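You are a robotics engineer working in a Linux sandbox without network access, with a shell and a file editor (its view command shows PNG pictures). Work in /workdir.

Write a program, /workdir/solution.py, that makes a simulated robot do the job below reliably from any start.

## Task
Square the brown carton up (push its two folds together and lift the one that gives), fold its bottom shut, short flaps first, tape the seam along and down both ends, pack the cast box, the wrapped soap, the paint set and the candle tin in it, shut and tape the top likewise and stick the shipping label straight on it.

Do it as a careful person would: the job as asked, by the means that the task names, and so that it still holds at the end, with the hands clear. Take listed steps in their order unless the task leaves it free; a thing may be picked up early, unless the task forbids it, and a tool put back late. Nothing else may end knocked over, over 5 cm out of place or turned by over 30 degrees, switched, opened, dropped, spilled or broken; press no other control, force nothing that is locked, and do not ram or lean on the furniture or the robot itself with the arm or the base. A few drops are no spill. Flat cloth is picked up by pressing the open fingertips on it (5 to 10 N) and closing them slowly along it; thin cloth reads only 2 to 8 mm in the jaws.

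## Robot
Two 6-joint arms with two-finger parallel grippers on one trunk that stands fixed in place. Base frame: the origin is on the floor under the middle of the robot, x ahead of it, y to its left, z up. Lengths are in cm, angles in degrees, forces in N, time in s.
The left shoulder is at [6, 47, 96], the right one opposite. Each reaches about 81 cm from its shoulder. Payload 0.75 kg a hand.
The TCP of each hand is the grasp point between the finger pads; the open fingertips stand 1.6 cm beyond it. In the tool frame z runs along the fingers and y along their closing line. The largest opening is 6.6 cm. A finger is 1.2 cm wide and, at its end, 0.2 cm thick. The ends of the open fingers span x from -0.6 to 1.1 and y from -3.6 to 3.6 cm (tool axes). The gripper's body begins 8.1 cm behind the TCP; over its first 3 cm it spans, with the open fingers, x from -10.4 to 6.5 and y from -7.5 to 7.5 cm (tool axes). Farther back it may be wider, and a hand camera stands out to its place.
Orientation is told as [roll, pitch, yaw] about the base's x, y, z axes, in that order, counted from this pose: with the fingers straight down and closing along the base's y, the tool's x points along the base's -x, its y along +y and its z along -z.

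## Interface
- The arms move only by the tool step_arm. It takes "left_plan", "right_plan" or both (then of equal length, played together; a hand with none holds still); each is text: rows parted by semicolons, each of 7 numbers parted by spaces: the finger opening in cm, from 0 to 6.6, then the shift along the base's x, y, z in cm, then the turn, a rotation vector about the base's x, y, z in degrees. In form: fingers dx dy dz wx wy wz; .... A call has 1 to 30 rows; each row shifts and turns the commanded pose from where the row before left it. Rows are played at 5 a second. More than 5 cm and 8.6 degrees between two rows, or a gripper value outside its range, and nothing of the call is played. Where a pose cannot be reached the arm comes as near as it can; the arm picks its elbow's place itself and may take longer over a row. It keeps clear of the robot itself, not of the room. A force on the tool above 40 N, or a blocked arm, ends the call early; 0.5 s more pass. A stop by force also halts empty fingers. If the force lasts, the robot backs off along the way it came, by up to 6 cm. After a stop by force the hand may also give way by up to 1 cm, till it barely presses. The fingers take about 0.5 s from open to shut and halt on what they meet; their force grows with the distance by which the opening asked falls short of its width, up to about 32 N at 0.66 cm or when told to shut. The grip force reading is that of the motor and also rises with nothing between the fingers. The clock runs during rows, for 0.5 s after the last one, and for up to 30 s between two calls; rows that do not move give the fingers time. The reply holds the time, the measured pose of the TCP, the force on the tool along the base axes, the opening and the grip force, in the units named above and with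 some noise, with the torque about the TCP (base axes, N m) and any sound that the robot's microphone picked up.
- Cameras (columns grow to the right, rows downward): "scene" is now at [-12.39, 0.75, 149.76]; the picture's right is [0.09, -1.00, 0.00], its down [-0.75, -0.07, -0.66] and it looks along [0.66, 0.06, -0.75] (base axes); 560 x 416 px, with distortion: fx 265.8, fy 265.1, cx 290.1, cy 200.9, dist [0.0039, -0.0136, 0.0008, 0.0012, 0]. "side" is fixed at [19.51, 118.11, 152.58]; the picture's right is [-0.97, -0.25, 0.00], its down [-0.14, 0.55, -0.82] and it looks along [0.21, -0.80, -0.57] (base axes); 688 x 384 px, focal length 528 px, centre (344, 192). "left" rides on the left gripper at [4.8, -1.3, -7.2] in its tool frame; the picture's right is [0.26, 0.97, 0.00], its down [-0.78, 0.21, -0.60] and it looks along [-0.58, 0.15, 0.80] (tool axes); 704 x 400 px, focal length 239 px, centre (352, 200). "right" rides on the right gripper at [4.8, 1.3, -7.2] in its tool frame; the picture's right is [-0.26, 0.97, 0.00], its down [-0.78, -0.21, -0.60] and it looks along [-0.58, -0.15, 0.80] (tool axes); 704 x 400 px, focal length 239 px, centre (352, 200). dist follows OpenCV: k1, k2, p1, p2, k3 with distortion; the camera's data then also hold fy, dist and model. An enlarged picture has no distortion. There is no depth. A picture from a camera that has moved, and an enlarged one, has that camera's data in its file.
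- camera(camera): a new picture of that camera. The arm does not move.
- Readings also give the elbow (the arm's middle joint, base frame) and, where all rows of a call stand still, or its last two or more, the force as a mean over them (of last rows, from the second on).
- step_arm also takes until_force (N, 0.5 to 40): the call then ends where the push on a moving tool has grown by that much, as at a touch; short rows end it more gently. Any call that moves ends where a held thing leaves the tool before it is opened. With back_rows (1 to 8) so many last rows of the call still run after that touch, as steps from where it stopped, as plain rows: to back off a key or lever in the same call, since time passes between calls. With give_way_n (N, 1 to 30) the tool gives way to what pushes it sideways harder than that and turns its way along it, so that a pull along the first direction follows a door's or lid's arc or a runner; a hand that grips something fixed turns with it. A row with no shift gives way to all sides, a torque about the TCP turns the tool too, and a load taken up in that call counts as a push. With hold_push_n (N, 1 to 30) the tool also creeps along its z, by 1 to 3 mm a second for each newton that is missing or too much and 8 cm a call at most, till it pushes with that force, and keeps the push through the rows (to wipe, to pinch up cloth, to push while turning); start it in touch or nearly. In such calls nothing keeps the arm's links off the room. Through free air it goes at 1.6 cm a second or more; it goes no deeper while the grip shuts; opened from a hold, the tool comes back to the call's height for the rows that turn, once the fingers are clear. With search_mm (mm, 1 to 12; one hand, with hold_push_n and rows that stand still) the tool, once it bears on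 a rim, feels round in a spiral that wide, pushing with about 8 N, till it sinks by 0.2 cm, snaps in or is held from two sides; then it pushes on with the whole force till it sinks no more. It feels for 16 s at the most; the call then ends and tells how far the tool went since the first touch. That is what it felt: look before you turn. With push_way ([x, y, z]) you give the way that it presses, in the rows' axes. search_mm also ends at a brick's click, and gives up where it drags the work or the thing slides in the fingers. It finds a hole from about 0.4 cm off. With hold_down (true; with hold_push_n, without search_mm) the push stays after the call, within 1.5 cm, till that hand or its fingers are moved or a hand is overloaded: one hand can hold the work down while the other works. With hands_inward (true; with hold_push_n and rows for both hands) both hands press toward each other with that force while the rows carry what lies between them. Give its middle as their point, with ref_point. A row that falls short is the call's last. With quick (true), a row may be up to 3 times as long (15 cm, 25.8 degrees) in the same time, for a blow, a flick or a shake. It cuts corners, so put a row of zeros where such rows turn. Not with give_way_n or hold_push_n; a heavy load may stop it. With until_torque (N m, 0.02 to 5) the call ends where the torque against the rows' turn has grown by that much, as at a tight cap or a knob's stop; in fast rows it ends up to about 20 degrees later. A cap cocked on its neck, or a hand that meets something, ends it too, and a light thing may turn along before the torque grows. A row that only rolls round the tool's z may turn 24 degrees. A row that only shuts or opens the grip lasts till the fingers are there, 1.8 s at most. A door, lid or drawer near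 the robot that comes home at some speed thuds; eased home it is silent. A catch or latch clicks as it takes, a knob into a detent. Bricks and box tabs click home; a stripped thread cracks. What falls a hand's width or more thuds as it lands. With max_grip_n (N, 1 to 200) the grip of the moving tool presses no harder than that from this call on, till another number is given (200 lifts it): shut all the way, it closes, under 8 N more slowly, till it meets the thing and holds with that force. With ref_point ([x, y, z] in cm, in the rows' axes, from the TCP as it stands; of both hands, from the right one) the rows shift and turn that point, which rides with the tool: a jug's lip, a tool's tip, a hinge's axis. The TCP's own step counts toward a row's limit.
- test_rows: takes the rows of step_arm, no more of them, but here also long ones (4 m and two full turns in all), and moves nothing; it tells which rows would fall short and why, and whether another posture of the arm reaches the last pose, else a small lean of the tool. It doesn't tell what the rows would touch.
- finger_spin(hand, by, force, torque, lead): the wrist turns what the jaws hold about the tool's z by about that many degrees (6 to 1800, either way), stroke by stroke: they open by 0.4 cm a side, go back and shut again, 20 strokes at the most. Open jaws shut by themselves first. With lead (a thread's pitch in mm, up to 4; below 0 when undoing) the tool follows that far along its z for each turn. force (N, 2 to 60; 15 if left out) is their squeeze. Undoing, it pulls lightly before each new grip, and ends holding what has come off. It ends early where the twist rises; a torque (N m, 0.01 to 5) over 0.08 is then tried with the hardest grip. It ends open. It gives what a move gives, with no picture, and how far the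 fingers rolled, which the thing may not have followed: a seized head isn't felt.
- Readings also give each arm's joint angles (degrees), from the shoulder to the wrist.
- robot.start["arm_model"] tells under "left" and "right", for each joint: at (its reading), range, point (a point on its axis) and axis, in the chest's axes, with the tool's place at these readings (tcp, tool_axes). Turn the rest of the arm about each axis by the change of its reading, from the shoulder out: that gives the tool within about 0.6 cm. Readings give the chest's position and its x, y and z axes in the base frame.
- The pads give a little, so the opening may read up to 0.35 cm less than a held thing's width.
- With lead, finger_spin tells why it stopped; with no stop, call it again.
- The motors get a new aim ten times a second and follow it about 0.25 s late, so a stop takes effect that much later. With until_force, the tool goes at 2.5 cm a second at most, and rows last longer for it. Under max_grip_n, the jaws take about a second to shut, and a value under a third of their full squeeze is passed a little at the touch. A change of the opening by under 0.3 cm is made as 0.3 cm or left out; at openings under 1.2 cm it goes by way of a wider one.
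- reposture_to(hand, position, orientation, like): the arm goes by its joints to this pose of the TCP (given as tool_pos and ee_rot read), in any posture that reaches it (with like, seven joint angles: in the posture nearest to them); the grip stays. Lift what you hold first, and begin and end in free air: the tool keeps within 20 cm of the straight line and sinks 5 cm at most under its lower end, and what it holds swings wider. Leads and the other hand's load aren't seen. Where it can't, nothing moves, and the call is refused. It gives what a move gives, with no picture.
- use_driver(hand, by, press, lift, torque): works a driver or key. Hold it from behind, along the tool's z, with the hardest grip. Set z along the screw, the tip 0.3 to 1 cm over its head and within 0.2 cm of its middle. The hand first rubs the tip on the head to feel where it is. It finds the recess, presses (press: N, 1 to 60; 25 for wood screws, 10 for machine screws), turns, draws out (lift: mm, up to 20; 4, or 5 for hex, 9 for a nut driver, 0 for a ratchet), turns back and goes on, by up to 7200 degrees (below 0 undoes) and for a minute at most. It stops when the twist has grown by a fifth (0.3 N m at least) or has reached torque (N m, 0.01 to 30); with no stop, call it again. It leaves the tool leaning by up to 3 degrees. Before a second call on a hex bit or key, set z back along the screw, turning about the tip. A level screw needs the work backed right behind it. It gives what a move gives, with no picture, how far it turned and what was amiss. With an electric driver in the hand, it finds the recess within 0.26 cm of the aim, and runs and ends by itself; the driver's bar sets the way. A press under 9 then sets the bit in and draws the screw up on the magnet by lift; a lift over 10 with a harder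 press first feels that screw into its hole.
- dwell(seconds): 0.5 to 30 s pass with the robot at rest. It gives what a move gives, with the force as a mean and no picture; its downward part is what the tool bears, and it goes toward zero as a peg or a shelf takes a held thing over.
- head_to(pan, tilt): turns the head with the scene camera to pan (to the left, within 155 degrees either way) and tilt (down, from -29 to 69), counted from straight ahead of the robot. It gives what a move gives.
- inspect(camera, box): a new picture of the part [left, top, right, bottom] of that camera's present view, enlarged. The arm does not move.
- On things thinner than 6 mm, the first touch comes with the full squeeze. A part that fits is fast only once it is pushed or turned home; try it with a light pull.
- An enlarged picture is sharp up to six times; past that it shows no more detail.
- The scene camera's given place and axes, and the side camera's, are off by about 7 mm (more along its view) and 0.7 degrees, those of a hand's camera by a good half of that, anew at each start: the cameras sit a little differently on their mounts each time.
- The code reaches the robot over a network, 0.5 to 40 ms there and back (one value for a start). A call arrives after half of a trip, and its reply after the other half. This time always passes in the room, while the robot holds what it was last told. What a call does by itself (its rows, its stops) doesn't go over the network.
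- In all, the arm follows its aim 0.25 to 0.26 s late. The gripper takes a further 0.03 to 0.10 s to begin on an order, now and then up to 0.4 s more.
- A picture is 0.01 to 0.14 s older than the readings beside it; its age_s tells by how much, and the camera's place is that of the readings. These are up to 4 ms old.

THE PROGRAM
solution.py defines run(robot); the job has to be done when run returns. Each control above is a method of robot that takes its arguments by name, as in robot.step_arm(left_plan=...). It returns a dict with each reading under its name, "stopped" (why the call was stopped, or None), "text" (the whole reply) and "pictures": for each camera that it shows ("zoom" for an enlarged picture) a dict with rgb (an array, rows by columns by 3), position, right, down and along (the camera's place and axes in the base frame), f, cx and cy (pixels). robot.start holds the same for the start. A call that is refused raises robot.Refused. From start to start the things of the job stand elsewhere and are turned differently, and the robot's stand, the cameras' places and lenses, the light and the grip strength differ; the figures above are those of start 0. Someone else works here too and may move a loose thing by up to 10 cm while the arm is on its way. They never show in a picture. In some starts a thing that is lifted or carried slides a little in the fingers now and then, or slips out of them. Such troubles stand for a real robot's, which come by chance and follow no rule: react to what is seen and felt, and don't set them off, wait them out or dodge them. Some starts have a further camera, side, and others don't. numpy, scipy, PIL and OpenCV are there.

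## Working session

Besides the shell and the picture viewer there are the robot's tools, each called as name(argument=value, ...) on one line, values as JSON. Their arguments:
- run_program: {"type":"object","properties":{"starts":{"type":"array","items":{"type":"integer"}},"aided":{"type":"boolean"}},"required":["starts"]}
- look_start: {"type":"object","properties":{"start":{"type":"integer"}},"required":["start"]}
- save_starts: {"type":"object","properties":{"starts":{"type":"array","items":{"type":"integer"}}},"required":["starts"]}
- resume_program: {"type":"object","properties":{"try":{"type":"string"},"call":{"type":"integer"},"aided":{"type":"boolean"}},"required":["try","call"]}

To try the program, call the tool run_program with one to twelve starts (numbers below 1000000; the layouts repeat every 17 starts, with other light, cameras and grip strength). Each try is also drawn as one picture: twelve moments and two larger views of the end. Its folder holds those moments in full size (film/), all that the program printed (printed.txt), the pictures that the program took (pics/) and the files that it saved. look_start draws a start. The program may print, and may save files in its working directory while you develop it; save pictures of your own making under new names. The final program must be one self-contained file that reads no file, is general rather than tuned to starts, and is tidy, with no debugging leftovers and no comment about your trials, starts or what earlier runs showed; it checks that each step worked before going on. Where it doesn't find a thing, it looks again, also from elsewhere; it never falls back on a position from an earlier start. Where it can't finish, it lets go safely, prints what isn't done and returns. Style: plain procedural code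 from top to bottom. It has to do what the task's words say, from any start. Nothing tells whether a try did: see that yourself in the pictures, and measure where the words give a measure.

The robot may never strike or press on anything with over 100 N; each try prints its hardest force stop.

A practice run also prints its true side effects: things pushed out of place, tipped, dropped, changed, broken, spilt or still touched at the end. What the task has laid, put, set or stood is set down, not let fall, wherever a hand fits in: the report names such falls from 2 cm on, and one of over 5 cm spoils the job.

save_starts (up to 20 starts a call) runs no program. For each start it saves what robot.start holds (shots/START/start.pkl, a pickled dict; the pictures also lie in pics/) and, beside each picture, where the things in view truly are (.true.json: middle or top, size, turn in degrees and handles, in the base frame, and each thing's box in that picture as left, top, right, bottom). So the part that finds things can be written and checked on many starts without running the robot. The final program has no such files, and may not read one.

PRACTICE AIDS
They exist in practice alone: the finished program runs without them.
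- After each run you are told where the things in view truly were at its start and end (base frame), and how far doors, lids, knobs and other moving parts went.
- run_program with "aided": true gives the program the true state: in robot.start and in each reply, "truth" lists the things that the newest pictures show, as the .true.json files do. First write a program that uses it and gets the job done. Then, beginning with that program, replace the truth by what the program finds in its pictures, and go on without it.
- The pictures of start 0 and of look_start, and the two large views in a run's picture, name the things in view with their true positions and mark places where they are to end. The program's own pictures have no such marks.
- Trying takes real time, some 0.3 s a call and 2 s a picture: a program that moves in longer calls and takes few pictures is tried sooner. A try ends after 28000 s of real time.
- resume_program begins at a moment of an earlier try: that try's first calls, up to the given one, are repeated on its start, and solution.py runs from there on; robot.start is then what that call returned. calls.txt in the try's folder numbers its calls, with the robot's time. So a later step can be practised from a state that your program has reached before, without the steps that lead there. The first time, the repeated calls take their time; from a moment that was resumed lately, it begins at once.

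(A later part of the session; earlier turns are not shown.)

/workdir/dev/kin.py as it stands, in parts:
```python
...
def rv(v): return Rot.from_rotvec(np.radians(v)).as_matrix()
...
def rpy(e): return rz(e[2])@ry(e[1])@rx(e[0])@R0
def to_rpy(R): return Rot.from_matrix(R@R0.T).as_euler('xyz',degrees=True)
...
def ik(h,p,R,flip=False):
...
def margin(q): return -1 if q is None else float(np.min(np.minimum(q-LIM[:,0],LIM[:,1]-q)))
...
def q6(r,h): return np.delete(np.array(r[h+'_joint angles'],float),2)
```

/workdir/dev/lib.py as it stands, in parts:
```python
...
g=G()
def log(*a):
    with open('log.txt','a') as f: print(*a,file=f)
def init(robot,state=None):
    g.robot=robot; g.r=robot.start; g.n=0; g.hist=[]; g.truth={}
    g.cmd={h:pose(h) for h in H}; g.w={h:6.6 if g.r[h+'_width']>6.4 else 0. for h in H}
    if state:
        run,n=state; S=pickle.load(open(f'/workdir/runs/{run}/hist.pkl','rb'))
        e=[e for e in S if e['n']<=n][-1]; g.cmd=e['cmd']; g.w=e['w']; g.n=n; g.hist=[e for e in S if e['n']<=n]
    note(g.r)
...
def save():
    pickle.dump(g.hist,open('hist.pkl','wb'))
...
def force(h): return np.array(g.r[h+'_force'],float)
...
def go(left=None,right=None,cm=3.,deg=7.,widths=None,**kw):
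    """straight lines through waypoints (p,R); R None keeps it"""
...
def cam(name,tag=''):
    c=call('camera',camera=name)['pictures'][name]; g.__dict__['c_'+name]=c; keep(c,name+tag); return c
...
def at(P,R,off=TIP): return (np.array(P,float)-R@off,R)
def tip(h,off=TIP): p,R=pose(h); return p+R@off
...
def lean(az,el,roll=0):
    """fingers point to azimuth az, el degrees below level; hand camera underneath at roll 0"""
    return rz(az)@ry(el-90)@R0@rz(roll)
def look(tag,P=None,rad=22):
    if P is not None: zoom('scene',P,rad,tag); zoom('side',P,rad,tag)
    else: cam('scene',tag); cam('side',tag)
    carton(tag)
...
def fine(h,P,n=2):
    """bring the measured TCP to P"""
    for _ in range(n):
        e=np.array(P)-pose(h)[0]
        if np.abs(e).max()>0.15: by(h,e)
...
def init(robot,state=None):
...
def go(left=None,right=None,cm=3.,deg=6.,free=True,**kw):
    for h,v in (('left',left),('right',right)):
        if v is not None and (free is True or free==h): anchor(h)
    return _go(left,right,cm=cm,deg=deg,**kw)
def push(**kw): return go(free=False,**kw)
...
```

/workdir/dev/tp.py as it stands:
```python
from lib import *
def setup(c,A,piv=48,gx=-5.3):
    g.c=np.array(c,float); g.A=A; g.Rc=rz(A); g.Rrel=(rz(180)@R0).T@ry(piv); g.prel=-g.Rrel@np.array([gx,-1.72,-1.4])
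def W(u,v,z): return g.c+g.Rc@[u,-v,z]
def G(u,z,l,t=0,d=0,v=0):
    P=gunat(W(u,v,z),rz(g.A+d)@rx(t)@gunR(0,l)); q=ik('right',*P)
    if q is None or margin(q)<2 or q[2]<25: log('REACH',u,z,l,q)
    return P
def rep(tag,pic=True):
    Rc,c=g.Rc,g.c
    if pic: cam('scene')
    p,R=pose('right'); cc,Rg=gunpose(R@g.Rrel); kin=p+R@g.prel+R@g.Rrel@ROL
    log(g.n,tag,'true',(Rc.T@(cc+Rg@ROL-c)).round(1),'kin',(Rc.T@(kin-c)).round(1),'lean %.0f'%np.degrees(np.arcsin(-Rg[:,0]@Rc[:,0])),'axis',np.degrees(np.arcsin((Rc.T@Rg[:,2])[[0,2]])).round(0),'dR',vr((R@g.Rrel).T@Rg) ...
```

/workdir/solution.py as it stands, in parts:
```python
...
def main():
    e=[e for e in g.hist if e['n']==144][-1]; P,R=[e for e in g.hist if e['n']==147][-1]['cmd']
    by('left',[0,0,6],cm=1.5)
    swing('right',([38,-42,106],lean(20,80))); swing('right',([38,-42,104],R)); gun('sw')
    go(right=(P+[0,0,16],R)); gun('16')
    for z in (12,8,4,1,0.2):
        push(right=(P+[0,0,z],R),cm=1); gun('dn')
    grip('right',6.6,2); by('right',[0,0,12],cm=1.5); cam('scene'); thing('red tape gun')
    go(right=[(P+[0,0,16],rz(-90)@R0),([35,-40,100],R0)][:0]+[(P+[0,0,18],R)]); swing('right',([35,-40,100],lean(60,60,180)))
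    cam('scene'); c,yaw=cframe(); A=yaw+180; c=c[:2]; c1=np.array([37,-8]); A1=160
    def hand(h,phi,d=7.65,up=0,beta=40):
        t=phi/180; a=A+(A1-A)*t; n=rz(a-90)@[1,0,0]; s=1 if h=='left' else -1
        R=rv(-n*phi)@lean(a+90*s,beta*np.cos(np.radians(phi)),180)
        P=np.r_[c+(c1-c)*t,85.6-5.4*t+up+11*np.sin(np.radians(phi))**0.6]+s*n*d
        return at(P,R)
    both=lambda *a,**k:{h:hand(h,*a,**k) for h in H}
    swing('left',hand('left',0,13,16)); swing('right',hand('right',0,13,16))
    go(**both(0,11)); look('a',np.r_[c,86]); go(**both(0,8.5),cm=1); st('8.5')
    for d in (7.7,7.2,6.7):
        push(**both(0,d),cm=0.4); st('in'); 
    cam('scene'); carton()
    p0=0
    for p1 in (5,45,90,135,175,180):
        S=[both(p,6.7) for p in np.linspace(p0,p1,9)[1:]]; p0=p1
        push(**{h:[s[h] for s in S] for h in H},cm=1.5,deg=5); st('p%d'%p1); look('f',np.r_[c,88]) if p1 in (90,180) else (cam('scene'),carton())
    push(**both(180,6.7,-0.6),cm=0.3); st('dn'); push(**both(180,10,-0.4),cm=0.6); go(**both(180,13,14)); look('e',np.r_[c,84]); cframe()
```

resume_program(try="042_start11", call=203, aided=true)

```text
start 11: the program crashed; ended at 301 s after 2 calls; force stops 0; side effects: order gun is still touched; picture: runs/044_start11/film.png
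truly, at the start (base frame, cm): brown carton middle [36.7, 6.3, 74.2], turned -86.0 degrees; cast box middle [25.5, 25.1, 75.5], turned -113.0 degrees; brown carton inside top [32.5, 6.0, 81.8], turned -86.0 degrees; wrapped soap middle [35.7, 46.4, 75.3], turned -97.0 degrees; paint set middle [23.5, -31.2, 75.6], turned -77.0 degrees; candle tin middle [42.9, 34.3, 75.8], turned 36.0 degrees; shipping label middle [55.2, 29.6, 81.5], turned -72.0 degrees; brown carton back bottom flap middle [29.2, -9.3, 75.1], turned to 0.0 degrees (shut 90.0, open 0.0); brown carton front bottom flap middle [28.1, 5.6, 74.2], turned to 0.0 degrees (shut 90.0, open 0.0); brown carton left bottom flap middle [28.2, 9.2, 74.8], turned to 0.0 degrees (shut 90.0, open 0.0); brown carton back wall middle [37.8, -8.6, 75.1], turned to 178.0 degrees (shut 90.0, open 0.0); brown carton left wall middle [36.4, 9.8, 74.8], turned to 2.0 degrees (shut 90.0, open 0.0); brown carton right bottom flap middle [29.9, -12.8, 74.4], turned to -0.0 degrees (shut 90.0, open 0.0); brown carton right wall middle [38.1, -12.2, 74.4], turned to 2.0 degrees (shut 90.0, open 0.0); label feeder middle [57.6, 30.4, 77.7], turned -72.0 degrees; brown carton left top flap middle [44.6, 10.5, 74.8], turned to 0.0 degrees (shut 90.0, open 0.0)
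truly, at the end (base frame, cm): brown carton middle [38.3, -17.2, 86.4], turned -15.0 degrees; cast box middle [25.5, 27.2, 75.5], turned -107.0 degrees; brown carton inside top [40.2, -9.8, 90.6], turned -15.0 degrees; wrapped soap middle [35.7, 46.4, 75.3], turned -97.0 degrees; paint set middle [23.5, -31.2, 75.6], turned -77.0 degrees; candle tin middle [42.9, 34.3, 75.8], turned 36.0 degrees; shipping label middle [55.2, 29.6, 81.5], turned -72.0 degrees; brown carton back bottom flap middle [41.3, -6.1, 91.1], turned to 91.2 degrees (shut 90.0, open 0.0); red tape gun middle [34.0, -44.5, 102.4], turned -169.0 degrees; brown carton back wall middle [42.2, -2.4, 86.4], turned to 90.2 degrees (shut 90.0, open 0.0); brown carton right bottom flap middle [47.5, -11.7, 89.8], turned to 105.0 degrees (shut 90.0, open 0.0); brown carton front bottom flap middle [39.3, -13.5, 91.1], turned to 91.2 degrees (shut 90.0, open 0.0); brown carton left bottom flap middle [33.0, -7.9, 89.9], turned to 104.8 degrees (shut 90.0, open 0.0); brown carton right wall middle [51.1, -12.6, 86.4], turned to 89.8 degrees (shut 90.0, open 0.0); brown carton left wall middle [29.4, -7.0, 86.4], turned to 89.8 degrees (shut 90.0, open 0.0); brown carton right top flap middle [51.1, -12.6, 78.2], turned to 0.0 degrees (shut 90.0, open 0.0)
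truly, parts that move: brown carton back bottom flap turns from 90 (shut) to 0 (open) degrees: 0 at the start, 0 to 91.2 on the way, 91.2 at the end; brown carton front bottom flap turns from 90 (shut) to 0 (open) degrees: 0 at the start, 0 to 91.2 on the way, 91.2 at the end; brown carton left bottom flap turns from 90 (shut) to 0 (open) degrees: 0 at the start, 0 to 104.8 on the way, 104.8 at the end; brown carton back wall turns from 90 (shut) to 0 (open) degrees: 178 at the start, 90.2 to 178 on the way, 90.2 at the end; brown carton left wall turns from 90 (shut) to 0 (open) degrees: 2 at the start, 2 to 89.8 on the way, 89.8 at the end; brown carton right bottom flap turns from 90 (shut) to 0 (open) degrees: -0 at the start, -0 to 105.1 on the way, 105 at the end; brown carton right wall turns from 90 (shut) to 0 (open) degrees: 2 at the start, 2 to 89.8 on the way, 89.8 at the end; brown carton left top flap turns from 90 (shut) to 0 (open) degrees: 0 at the start, 0 to 0 on the way, 0 at the end
Traceback (most recent call last):
  File "solution.py", line 5, in run
    try: main()
         ~~~~^^
  File "solution.py", line 10, in main
    swing('right',([38,-42,106],lean(20,80))); swing('right',([38,-42,104],R)); gun('sw')
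                                               ~~~~~^^^^^^^^^^^^^^^^^^^^^^^^^^
  File "/workdir/dev/lib.py", line 237, in swing
    anchor(h); q0=q6(g.r,h); q1=ik(h,*P); n=int(np.ceil(np.abs(q1-q0).max()/step*1.5))
                                ~~^^^^^^
  File "/workdir/dev/kin.py", line 25, in ik
    s=SG[h]; w=np.asarray(p)-R[:,2]*HA-SH[h]; a=np.degrees(np.arctan2(w[1],w[0])); r=np.hypot(w[0],w[1]); d=np.hypot(r,w[2]); L=np.linalg.norm(UA)
                             ~^^^^^
TypeError: string indices must be integers, not 'tuple'
```

```bash
cd /workdir; ./show 4 450 Z
```

```text
runs/044_start11
Traceback (most recent call last):
  File "solution.py", line 5, in run
    try: main()
         ~~~~^^
  File "solution.py", line 10, in main
    swing('right',([38,-42,106],lean(20,80))); swing('right',([38,-42,104],R)); gun('sw')
                                               ~~~~~^^^^^^^^^^^^^^^^^^^^^^^^^^
  File "/workdir/dev/lib.py", line 237, in swing
    anchor(h); q0=q6(g.r,h); q1=ik(h,*P); n=int(np.ceil(np.abs(q1-q0).max()/step*1.5))
                                ~~^^^^^^
  File "/workdir/dev/kin.py", line 25, in ik
    s=SG[h]; w=np.asarray(p)-R[:,2]*HA-SH[h]; a=np.degrees(np.arctan2(w[1],w[0])); r=np.hypot(w[0],w[1]); d=np.hypot(r,w[2]); L=np.linalg.norm(UA)
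                             ~^^^^^
TypeError: string indices must be integers, not 'tuple'
205 301.1 s step_arm
12:04
```

View /workdir/v/a.png

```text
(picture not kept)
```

```bash
cd /workdir; cat > dev/dry.py <<'E'
"""dry run of a dev experiment: ideal robot, stale pictures"""
import sys,re,os,pickle,copy,runpy; sys.path.insert(0,'/workdir/dev')
from kin import *
src=open('/workdir/solution.py').read(); m=re.search(r"init\(robot,\('(\w+)',(\d+)\)",src)
S0=pickle.load(open('/workdir/shots/11/start.pkl','rb'))
r=dict(S0)
if m:
    for e in pickle.load(open(f'/workdir/runs/{m[1]}/hist.pkl','rb')):
        if e['n']<=int(m[2]): r.update(e['r'])
class F:
    Refused=ValueError
    def __init__(s): s.start=dict(r); s.r=dict(r,stopped=None,text='')
    def step_arm(s,**k):
        s.r=dict(s.r)
        for h in ('left','right'):
            if h+'_plan' in k:
                p=np.array(s.r[h+'_tool_pos'],float); R=rpy(s.r[h+'_ee_rot']); q0=q6(s.r,h)
                for row in k[h+'_plan'].split(';'):
                    v=np.array(row.split(),float); assert np.linalg.norm(v[1:4])<=5 and np.linalg.norm(v[4:])<=8.6,('row',h,v)
                    p=p+v[1:4]; R=rv(v[4:])@R; q=ik(h,p,R)
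                    if q is None or margin(q)<0 or q[2]<24 or np.abs(q-q0).max()>60: print('BAD',s.n,h,p.round(1),None if q is None else q.round(0))
                    if q is not None: q0=q
                s.r[h+'_tool_pos']=p; s.r[h+'_ee_rot']=to_rpy(R); s.r[h+'_joint angles']=np.insert(q0,2,0); s.r[h+'_width']=v[0]
        return s.r
    n=0
    def __getattr__(s,n):
        def f(**k):
            P=dict(S0['pictures']); P['zoom']=P['scene']; return dict(s.r,pictures=P)
        return f
os.makedirs('/tmp/dry',exist_ok=True); os.chdir('/tmp/dry'); os.system('rm -rf *')
runpy.run_path('/workdir/solution.py')['run'](F()); os.system("grep -i -E 'reach|no ik' log.txt | head -5"); print('dry ok')
E
sed -i "s/\[-1\]\['cmd'\]$/[-1]['cmd']['right']/" solution.py; python3 dev/dry.py
```

```text
dry ok
```

resume_program(try="042_start11", call=203, aided=true)

```text
start 11: the program ran to its end; ended at 375 s after 55 calls; force stops 4, the hardest at 46 N; side effects: none; picture: runs/045_start11/film.png
truly, at the start (base frame, cm): brown carton middle [36.7, 6.3, 74.2], turned -86.0 degrees; cast box middle [25.5, 25.1, 75.5], turned -113.0 degrees; brown carton inside top [32.5, 6.0, 81.8], turned -86.0 degrees; wrapped soap middle [35.7, 46.4, 75.3], turned -97.0 degrees; paint set middle [23.5, -31.2, 75.6], turned -77.0 degrees; candle tin middle [42.9, 34.3, 75.8], turned 36.0 degrees; shipping label middle [55.2, 29.6, 81.5], turned -72.0 degrees; brown carton back bottom flap middle [29.2, -9.3, 75.1], turned to 0.0 degrees (shut 90.0, open 0.0); brown carton front bottom flap middle [28.1, 5.6, 74.2], turned to 0.0 degrees (shut 90.0, open 0.0); brown carton left bottom flap middle [28.2, 9.2, 74.8], turned to 0.0 degrees (shut 90.0,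 open 0.0); brown carton back wall middle [37.8, -8.6, 75.1], turned to 178.0 degrees (shut 90.0, open 0.0); brown carton left wall middle [36.4, 9.8, 74.8], turned to 2.0 degrees (shut 90.0, open 0.0); brown carton right bottom flap middle [29.9, -12.8, 74.4], turned to -0.0 degrees (shut 90.0, open 0.0); brown carton right wall middle [38.1, -12.2, 74.4], turned to 2.0 degrees (shut 90.0, open 0.0); label feeder middle [57.6, 30.4, 77.7], turned -72.0 degrees; brown carton left top flap middle [44.6, 10.5, 74.8], turned to 0.0 degrees (shut 90.0, open 0.0)
truly, at the end (base frame, cm): brown carton middle [40.7, -16.6, 86.4], turned -26.0 degrees; cast box middle [25.5, 27.2, 75.5], turned -107.0 degrees; brown carton inside top [44.0, -9.7, 90.6], turned -26.0 degrees; wrapped soap middle [35.7, 46.4, 75.3], turned -97.0 degrees; paint set middle [23.5, -31.2, 75.6], turned -77.0 degrees; candle tin middle [42.9, 34.3, 75.8], turned 36.0 degrees; shipping label middle [55.2, 29.6, 81.5], turned -72.0 degrees; brown carton back bottom flap middle [45.8, -6.2, 91.1], turned to 91.2 degrees (shut 90.0, open 0.0); brown carton back wall middle [47.4, -2.8, 86.4], turned to 90.2 degrees (shut 90.0, open 0.0); brown carton front bottom flap middle [42.4, -13.2, 91.1], turned to 91.1 degrees (shut 90.0, open 0.0); brown carton left bottom flap middle [37.3, -6.5, 90.0], turned to 103.2 degrees (shut 90.0, open 0.0); brown carton left wall middle [34.0, -4.9, 86.4], turned to 89.8 degrees (shut 90.0, open 0.0); brown carton front top flap middle [40.7, -16.7, 77.8], turned to -1.2 degrees (shut 90.0, open 0.0); brown carton right bottom flap middle [50.8, -13.0, 89.9], turned to 103.6 degrees (shut 90.0, open 0.0); brown carton left top flap middle [34.0, -4.9, 78.2], turned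 to -0.0 degrees (shut 90.0, open 0.0); brown carton right wall middle [54.1, -14.6, 86.4], turned to 89.8 degrees (shut 90.0, open 0.0)
truly, parts that move: brown carton back bottom flap turns from 90 (shut) to 0 (open) degrees: 0 at the start, 0 to 91.2 on the way, 91.2 at the end; brown carton front bottom flap turns from 90 (shut) to 0 (open) degrees: 0 at the start, 0 to 91.2 on the way, 91.1 at the end; brown carton left bottom flap turns from 90 (shut) to 0 (open) degrees: 0 at the start, 0 to 104.8 on the way, 103.2 at the end; brown carton back wall turns from 90 (shut) to 0 (open) degrees: 178 at the start, 90.2 to 178 on the way, 90.2 at the end; brown carton left wall turns from 90 (shut) to 0 (open) degrees: 2 at the start, 2 to 89.8 on the way, 89.8 at the end; brown carton right bottom flap turns from 90 (shut) to 0 (open) degrees: -0 at the start, -0 to 105.1 on the way, 103.6 at the end; brown carton right wall turns from 90 (shut) to 0 (open) degrees: 2 at the start, 2 to 89.8 on the way, 89.8 at the end; brown carton left top flap turns from 90 (shut) to 0 (open) degrees: 0 at the start, 0 to 0 on the way, -0 at the end
```

```bash
cd /workdir; ./show 4 450 Z
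```

```text
runs/045_start11
208 sw      roller [ 52.7 -40.1  90.3] gx [ 0.63  0.23 -0.74] rel [  67.    4. -163.] [-5.7 -1.8 -1.5] err [ 0.   0.1 -0. ] F [-6. -1. -8.] T [-0.15  0.06  0.05] w 2.2
210 16      roller [ 55.1 -39.7  79.2] gx [ 0.67  0.22 -0.71] rel [  67.    3. -163.] [-5.6 -1.8 -1.5] err [-0.6 -0.2  0.1] F [ 1. -0. -1.] T [-0.25  0.33  0.06] w 2.2
212 dn      roller [ 55.9 -39.5  76.6] gx [ 0.72  0.23 -0.65] rel [  61.    6. -164.] [-5.5 -1.8 -1.4] err [-0.5 -0.2  0.3] F [ 0. -0.  4.] T [-0.25 -0.07  0.  ] w 2.2
214 dn      roller [ 57.9 -38.3  76.9] gx [ 0.85  0.3  -0.43] rel [  39.    3. -173.] [-5.4 -1.7 -1.1] err [-0.6 -0.1  0.3] F [1. 0. 2.] T [-0.16 -0.08  0.01] w 2.17
216 dn      roller [ 58.9 -38.3  76.7] gx [ 0.92  0.3  -0.23] rel [  21.    1. -175.] [-5.2 -1.7 -0.9] err [-0.7 -0.2  0.3] F [ 1. -0.  1.] T [-0.13 -0.11  0.07] w 2.17
218 dn      roller [ 58.9 -38.2  76.4] gx [ 0.95  0.31 -0.09] rel [   8.    4. -176.] [-5.1 -1.8 -0.8] err [-0.8 -0.2  0.4] F [ 1. -1.  1.] T [-0.16 -0.11  0.06] w 2.17
220 dn      roller [ 58.9 -38.4  76.6] gx [ 0.95  0.3  -0.05] rel [   4.    1. -176.] [-5.  -1.7 -0.8] err [-0.8 -0.1  0.4] F [ 0. -1.  2.] T [ 0.    0.07 -0.02] w 2.17
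223 red tape gun ([43.9, -38.1, 76.9], 17.0, 0, [[35.4, -42.5, 76.9]], [74.0, 79.8], 'age 0.0')
   frame [40.28 -9.81 86.4 ] -15.0 90
233 a        fbf=91 kbf=91 lbf=105 rbf=105 ftf=1 ktf=0 rtf=0 kw=90 lw=90 rw=90 | body ([38.3, -17.2, 86.4], -15.0, 90)
234 8.5      l tip [42.5 -1.7 85.6] err [ 0.  -0.1  0. ] F [-6.  6.  1.] w 6.61
234 8.5      r tip [ 38.2 -18.   85.4] err [ 0.1  0.  -0.2] F [-5. -3.  2.] w 6.58
235 in       l tip [42.6 -2.2 85.5] err [ 0.3  0.2 -0.1] F [-5.  9.  2.] w 6.61
235 in       r tip [ 38.4 -17.5  85.2] err [ 0.2 -0.3 -0.4] F [-6. -6.  2.] w 6.58
236 in       l tip [43.2 -2.2 85.3] err [ 1.   0.7 -0.3] F [-4. 15.  2.] w 6.58
236 in       r tip [ 38.6 -17.4  85. ] err [ 0.2 -0.6 -0.6] F [ -7. -12.   1.] w 6.58
237 in       l tip [43.6 -2.1 85.1] err [ 1.5  1.3 -0.4] F [-3. 19.  1.] w 6.58
237 in       r tip [ 38.8 -17.1  84.8] err [ 0.2 -0.8 -0.8] F [-10. -16.   2.] w 6.58
238          fbf=91 kbf=91 lbf=105 rbf=105 ftf=1 rtf=0 kw=90 lw=90 rw=90 | body ([38.3, -17.0, 86.4], -17.0, 89)
239 p5       l tip [43.6 -1.8 86.6] err [ 1.6  1.5 -1.4] F [12.  4. -2.] w 6.58
239 p5       r tip [ 38.7 -16.8  86.9] err [ 0.2 -0.6 -1. ] F [ 2. -8. -4.] w 6.58
240          fbf=91 kbf=91 lbf=105 rbf=104 ftf=1 rtf=0 kw=90 lw=90 rw=90 | body ([38.4, -16.8, 86.4], -18.0, 90)
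241 p45      l tip [42.5 -2.2 92.6] err [ 1.2  0.7 -0.6] F [5. 5. 3.] w 6.58
241 p45      r tip [ 37.9 -16.2  92.5] err [ 0.3 -0.4 -0.7] F [-1. -6.  4.] w 6.58
242          fbf=91 kbf=91 lbf=104 rbf=104 ftf=1 ltf=-0 kw=90 lw=90 rw=90 | body ([38.3, -16.9, 86.4], -19.0, 90)
243 p90      l tip [41.2 -2.6 94.3] err [ 0.6 -0.1  0.4] F [-7.  6.  5.] w 6.54
243 p90      r tip [ 37.1 -15.3  93.6] err [ 0.5 -0.  -0.3] F [-5. -3.  4.] w 6.58
245 f        fbf=91 kbf=91 lbf=104 rbf=103 ftf=1 ktf=1 ltf=-0 kw=90 lw=90 rw=90 | body ([39.3, -16.7, 86.4], -22.0, 90)
246 p135     l tip [41.  -2.  93.2] err [1.  0.1 2.6] F [ 7.  3. 14.] w 6.4
246 p135     r tip [ 35.8 -14.9  90. ] err [ 0.2 -0.1 -0.5] F [-4. -5. -4.] w 6.58
247          fbf=91 kbf=91 lbf=104 rbf=103 ftf=0 ltf=-0 kw=90 lw=90 rw=90 | body ([40.6, -16.8, 86.4], -26.0, 90)
   ! 248 stopped in row 16 (left hand): the force on the tool passed its limit at 40 N (t 
248 p175     l tip [40.3 -4.  91. ] err [0. 0. 0.] F [ 0. -2.  2.] w 6.61
248 p175     r tip [ 34.7 -14.4  82.6] err [0. 0. 0.] F [-2. -1. -0.] w 6.58
249          fbf=91 kbf=91 lbf=104 rbf=103 ftf=1 ltf=-0 kw=90 lw=90 rw=90 | body ([40.6, -16.9, 86.4], -26.0, 90)
   ! 250 stopped in row 7 (left hand): the force on the tool passed its limit at 46 N (th 
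250 p180     l tip [40.1 -3.9 91.1] err [0. 0. 0.] F [-3.  0.  2.] w 6.61
250 p180     r tip [ 34.7 -14.3  82.7] err [0. 0. 0.] F [-1. -0. -0.] w 6.58
252 f        fbf=91 kbf=91 lbf=104 rbf=103 ftf=0 ktf=1 ltf=-0 kw=90 lw=90 rw=90 | body ([40.6, -16.8, 86.4], -26.0, 90)
   ! 254 stopped in row 5 (left hand): the force on the tool passed its limit at 40 N (th 
254 dn       l tip [40.2 -4.3 91.1] err [0. 0. 0.] F [ 3. -2.  1.] w 6.61
254 dn       r tip [ 34.6 -14.4  80.7] err [0. 0. 0.] F [-0.  0. -1.] w 6.58
   ! 255 stopped in row 14 (left hand): the force on the tool passed its limit at 44 N (t 
258 e        fbf=91 kbf=91 lbf=103 rbf=104 ftf=-1 ktf=2 ltf=-0 kw=90 lw=90 rw=90 | body ([40.7, -16.6, 86.4], -26.0, 90)
   frame [44.05 -9.72 86.4 ] -26.0 90
258 375.3 s inspect
12:08
```

View /workdir/v/a.png

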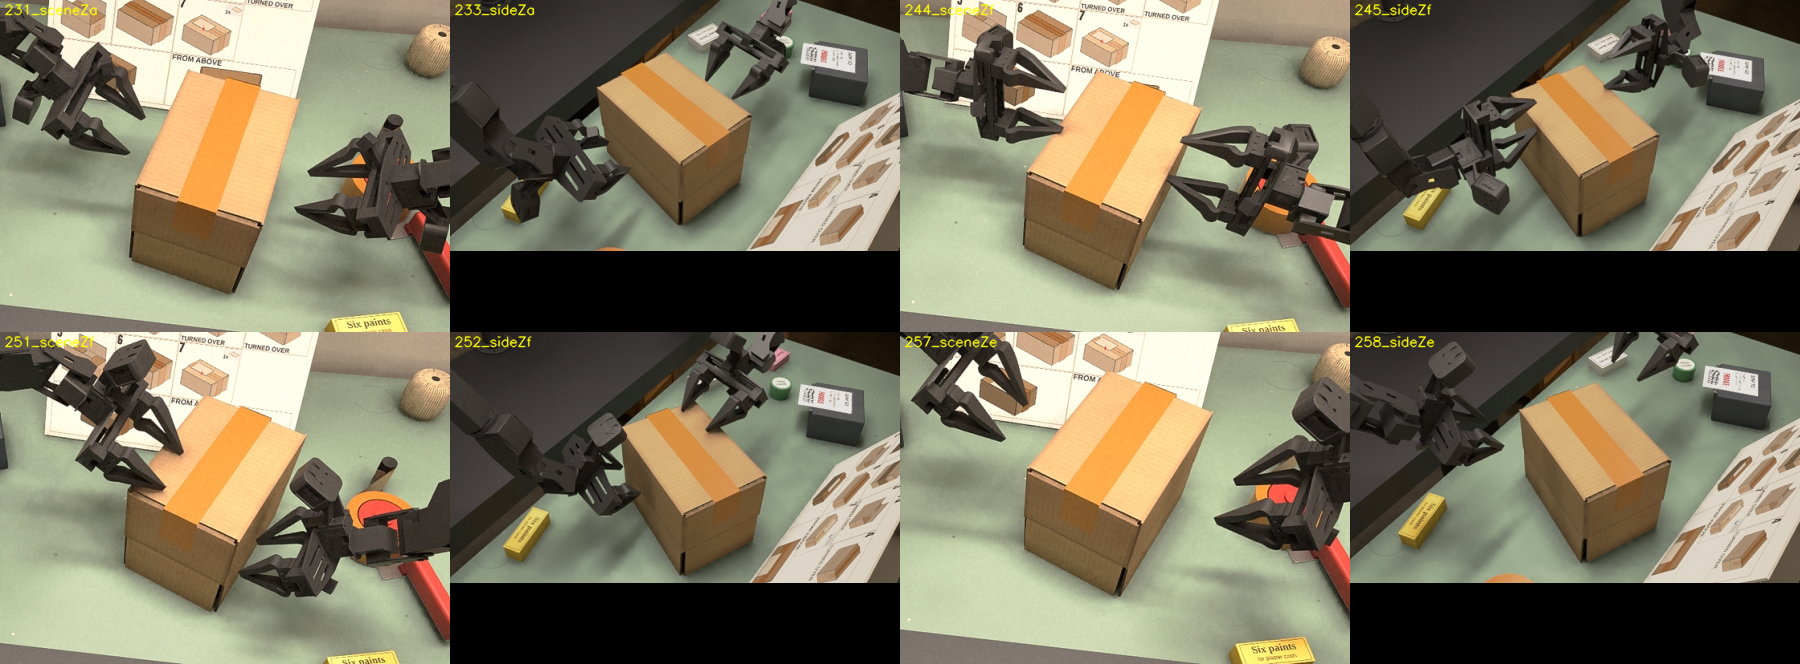

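```bash
cd /workdir
cat > solution.py <<'E'
import sys; sys.path.insert(0,'/workdir/dev')
from tp import *
def run(robot):
    init(robot,('045_start11',234))
    try: main()
    finally: save()
def main():
    c=np.array([40.28,-9.81]); A=165; n=rz(A-90)@[1,0,0]
    def hand(h,d,z,beta):
        s=1 if h=='left' else -1
        return at(np.r_[c,z]+s*n*d,lean(A+90*s,beta,180))
    both=lambda *a,**k:{h:hand(h,*a,**k) for h in H}
    def s2(tag):
        cam('scene'); b=g.truth['brown carton']; Rc=rz(A-90)
        log(g.n,tag,*[(Rc.T@(tip(h)-np.r_[c,0])).round(1) for h in H],'F',*[(Rc.T@force(h)).round(0) for h in H],'T',*[(Rc.T@g.r[h+'_torque']).round(1) for h in H],b['centre'],b['yaw'],b['tilt'])
    for beta,d in ((40,5.8),(20,6.3)):
        go(**both(9,86,beta)); push(**both(d,86,beta),cm=0.5); s2('in')
        for z in (87,88,90):
            push(**both(d,z,beta),cm=0.4); s2('up')
        look('u',np.r_[c,86],16)
        push(**both(d,86,beta),cm=0.4); s2('dn'); push(**both(9,86,beta),cm=0.5); s2('out')
E
python3 dev/dry.py
```

```text
dry ok
```

resume_program(try="045_start11", call=234, aided=true)

```text
start 11: the program ran to its end; ended at 365 s after 31 calls; force stops 0; side effects: none; picture: runs/046_start11/film.png
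truly, at the start (base frame, cm): brown carton middle [36.7, 6.3, 74.2], turned -86.0 degrees; cast box middle [25.5, 25.1, 75.5], turned -113.0 degrees; brown carton inside top [32.5, 6.0, 81.8], turned -86.0 degrees; wrapped soap middle [35.7, 46.4, 75.3], turned -97.0 degrees; paint set middle [23.5, -31.2, 75.6], turned -77.0 degrees; candle tin middle [42.9, 34.3, 75.8], turned 36.0 degrees; shipping label middle [55.2, 29.6, 81.5], turned -72.0 degrees; brown carton back bottom flap middle [29.2, -9.3, 75.1], turned to 0.0 degrees (shut 90.0, open 0.0); brown carton front bottom flap middle [28.1, 5.6, 74.2], turned to 0.0 degrees (shut 90.0, open 0.0); brown carton left bottom flap middle [28.2, 9.2, 74.8], turned to 0.0 degrees (shut 90.0, open 0.0); brown carton back wall middle [37.8, -8.6, 75.1], turned to 178.0 degrees (shut 90.0, open 0.0); brown carton left wall middle [36.4, 9.8, 74.8], turned to 2.0 degrees (shut 90.0, open 0.0); brown carton right bottom flap middle [29.9, -12.8, 74.4], turned to -0.0 degrees (shut 90.0, open 0.0); brown carton right wall middle [38.1, -12.2, 74.4], turned to 2.0 degrees (shut 90.0, open 0.0); label feeder middle [57.6, 30.4, 77.7], turned -72.0 degrees; brown carton left top flap middle [44.6, 10.5, 74.8], turned to 0.0 degrees (shut 90.0, open 0.0)
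truly, at the end (base frame, cm): brown carton middle [39.0, -17.2, 86.4], turned -16.0 degrees; cast box middle [25.5, 27.2, 75.5], turned -107.0 degrees; brown carton inside top [41.0, -9.8, 90.6], turned -16.0 degrees; wrapped soap middle [35.7, 46.4, 75.3], turned -97.0 degrees; paint set middle [23.5, -31.2, 75.6], turned -77.0 degrees; candle tin middle [42.9, 34.3, 75.8], turned 36.0 degrees; shipping label middle [55.2, 29.6, 81.5], turned -72.0 degrees; brown carton back wall middle [43.1, -2.4, 86.4], turned to 90.2 degrees (shut 90.0, open 0.0); brown carton back bottom flap middle [42.1, -6.1, 91.1], turned to 91.1 degrees (shut 90.0, open 0.0); brown carton front bottom flap middle [40.0, -13.6, 91.1], turned to 91.2 degrees (shut 90.0, open 0.0); brown carton front top flap middle [39.0, -17.2, 77.8], turned to -0.0 degrees (shut 90.0, open 0.0); brown carton right bottom flap middle [48.3, -11.8, 90.0], turned to 102.7 degrees (shut 90.0, open 0.0); brown carton left bottom flap middle [33.9, -7.8, 89.9], turned to 103.8 degrees (shut 90.0, open 0.0); brown carton right wall middle [51.8, -12.8, 86.4], turned to 89.8 degrees (shut 90.0, open 0.0); brown carton left wall middle [30.3, -6.8, 86.4], turned to 89.8 degrees (shut 90.0, open 0.0); brown carton left top flap middle [30.3, -6.8, 78.2], turned to -0.0 degrees (shut 90.0, open 0.0)
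truly, parts that move: brown carton back bottom flap turns from 90 (shut) to 0 (open) degrees: 0 at the start, 0 to 91.2 on the way, 91.1 at the end; brown carton front bottom flap turns from 90 (shut) to 0 (open) degrees: 0 at the start, 0 to 91.2 on the way, 91.2 at the end; brown carton left bottom flap turns from 90 (shut) to 0 (open) degrees: 0 at the start, 0 to 104.8 on the way, 103.8 at the end; brown carton back wall turns from 90 (shut) to 0 (open) degrees: 178 at the start, 90.2 to 178 on the way, 90.2 at the end; brown carton left wall turns from 90 (shut) to 0 (open) degrees: 2 at the start, 2 to 89.8 on the way, 89.8 at the end; brown carton right bottom flap turns from 90 (shut) to 0 (open) degrees: -0 at the start, -0 to 105.1 on the way, 102.7 at the end; brown carton right wall turns from 90 (shut) to 0 (open) degrees: 2 at the start, 2 to 89.8 on the way, 89.8 at the end; brown carton left top flap turns from 90 (shut) to 0 (open) degrees: 0 at the start, 0 to 0 on the way, -0 at the end
```

```bash
cd /workdir; ./show 2 600 Z
```

```text
runs/046_start11
237 in [ 8.7 -1.8 85.2] [-7.2 -0.7 85. ] F [24.  8.  2.] [-26.   6.   2.] T [ 0.1  0.  -0.7] [ 0.1 -0.1  0.6] [38.4, -16.7, 86.4] -18.0 89
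239 up [ 8.8 -2.  85.5] [-7.1 -0.6 85.4] F [22.  1. -4.] [-21.   2.  -5.] T [-0.1  0.1 -0.5] [-0.1  0.2  0.5] [38.5, -16.7, 86.4] -19.0 88
241 up [ 8.9 -2.2 86.3] [-7.1 -0.7 86.5] F [22. -1. -3.] [-22.   2.  -5.] T [-0.1  0.  -0.5] [-0.1  0.2  0.4] [38.5, -16.6, 86.4] -18.0 89
243 up [ 9.  -2.2 88.1] [-7.  -0.7 88.6] F [21. -0. -5.] [-22.   3.  -5.] T [-0.1  0.1 -0.5] [-0.1  0.1  0.4] [38.6, -16.5, 86.4] -18.0 90
246 u        fbf=91 kbf=91 lbf=104 rbf=104 ftf=0 ktf=0 rtf=0 kw=90 lw=90 rw=90 | body ([38.6, -16.5, 86.4], -18.0, 90)
248 dn [ 9.  -1.9 85.2] [-6.8 -0.5 85.2] F [17. -4.  3.] [-17.  -2.   2.] T [ 0.1 -0.1 -0.7] [0.1 0.  0.6] [38.6, -16.4, 86.4] -18.0 90
250 out [ 9.1  0.  85. ] [-9.1 -0.2 85.8] F [-4. -9. -2.] [ 5. -4. -4.] T [-0.1 -0.1  0.1] [-0.   0.1 -0.2] [38.4, -17.2, 86.4] -17.0 90
253 in [ 8.1 -1.3 86.8] [-6.9 -0.1 85.6] F [18.  7.  4.] [-21.   5.   2.] T [ 0.1  0.2 -0.6] [-0.  -0.2  0.5] [39.4, -17.1, 86.4] -18.0 85
255 up [ 8.1 -1.4 87.1] [-6.9 -0.1 86.1] F [12. -9. -3.] [-11.  -4.  -6.] T [ 0.1  0.2 -0.4] [-0.   0.   0.4] [39.4, -17.0, 86.4] -18.0 85
257 up [ 8.2 -1.5 87.9] [-6.9 -0.1 87.1] F [15. -6. -2.] [-14.  -4.  -7.] T [ 0.1  0.2 -0.5] [-0.  -0.2  0.4] [39.4, -16.9, 86.4] -18.0 86
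259 up [ 8.3 -1.6 89.6] [-6.9 -0.2 89.1] F [16.  1. -3.] [-16.  -1.  -6.] T [ 0.   0.1 -0.3] [-0.  -0.1  0.4] [39.5, -16.8, 86.4] -18.0 86
261 u        fbf=91 kbf=91 lbf=104 rbf=103 ftf=-0 ktf=0 ltf=-0 kw=90 lw=90 rw=90 | body ([39.5, -16.8, 86.4], -18.0, 86)
263 dn [ 8.1 -1.6 86.9] [-6.8  0.  85.4] F [18.  6.  3.] [-19.   6.   1.] T [ 0.1  0.2 -0.6] [-0.1  0.2  0.3] [39.4, -17.0, 86.3] -18.0 83
265 out [ 8.9 -0.1 86.1] [-8.8 -0.  86. ] F [-3. -8. -4.] [ 4. -4. -5.] T [-0.  -0.   0.2] [-0.   0.2 -0.1] [39.0, -17.2, 86.4] -16.0 90
265 364.8 s camera
12:11
```

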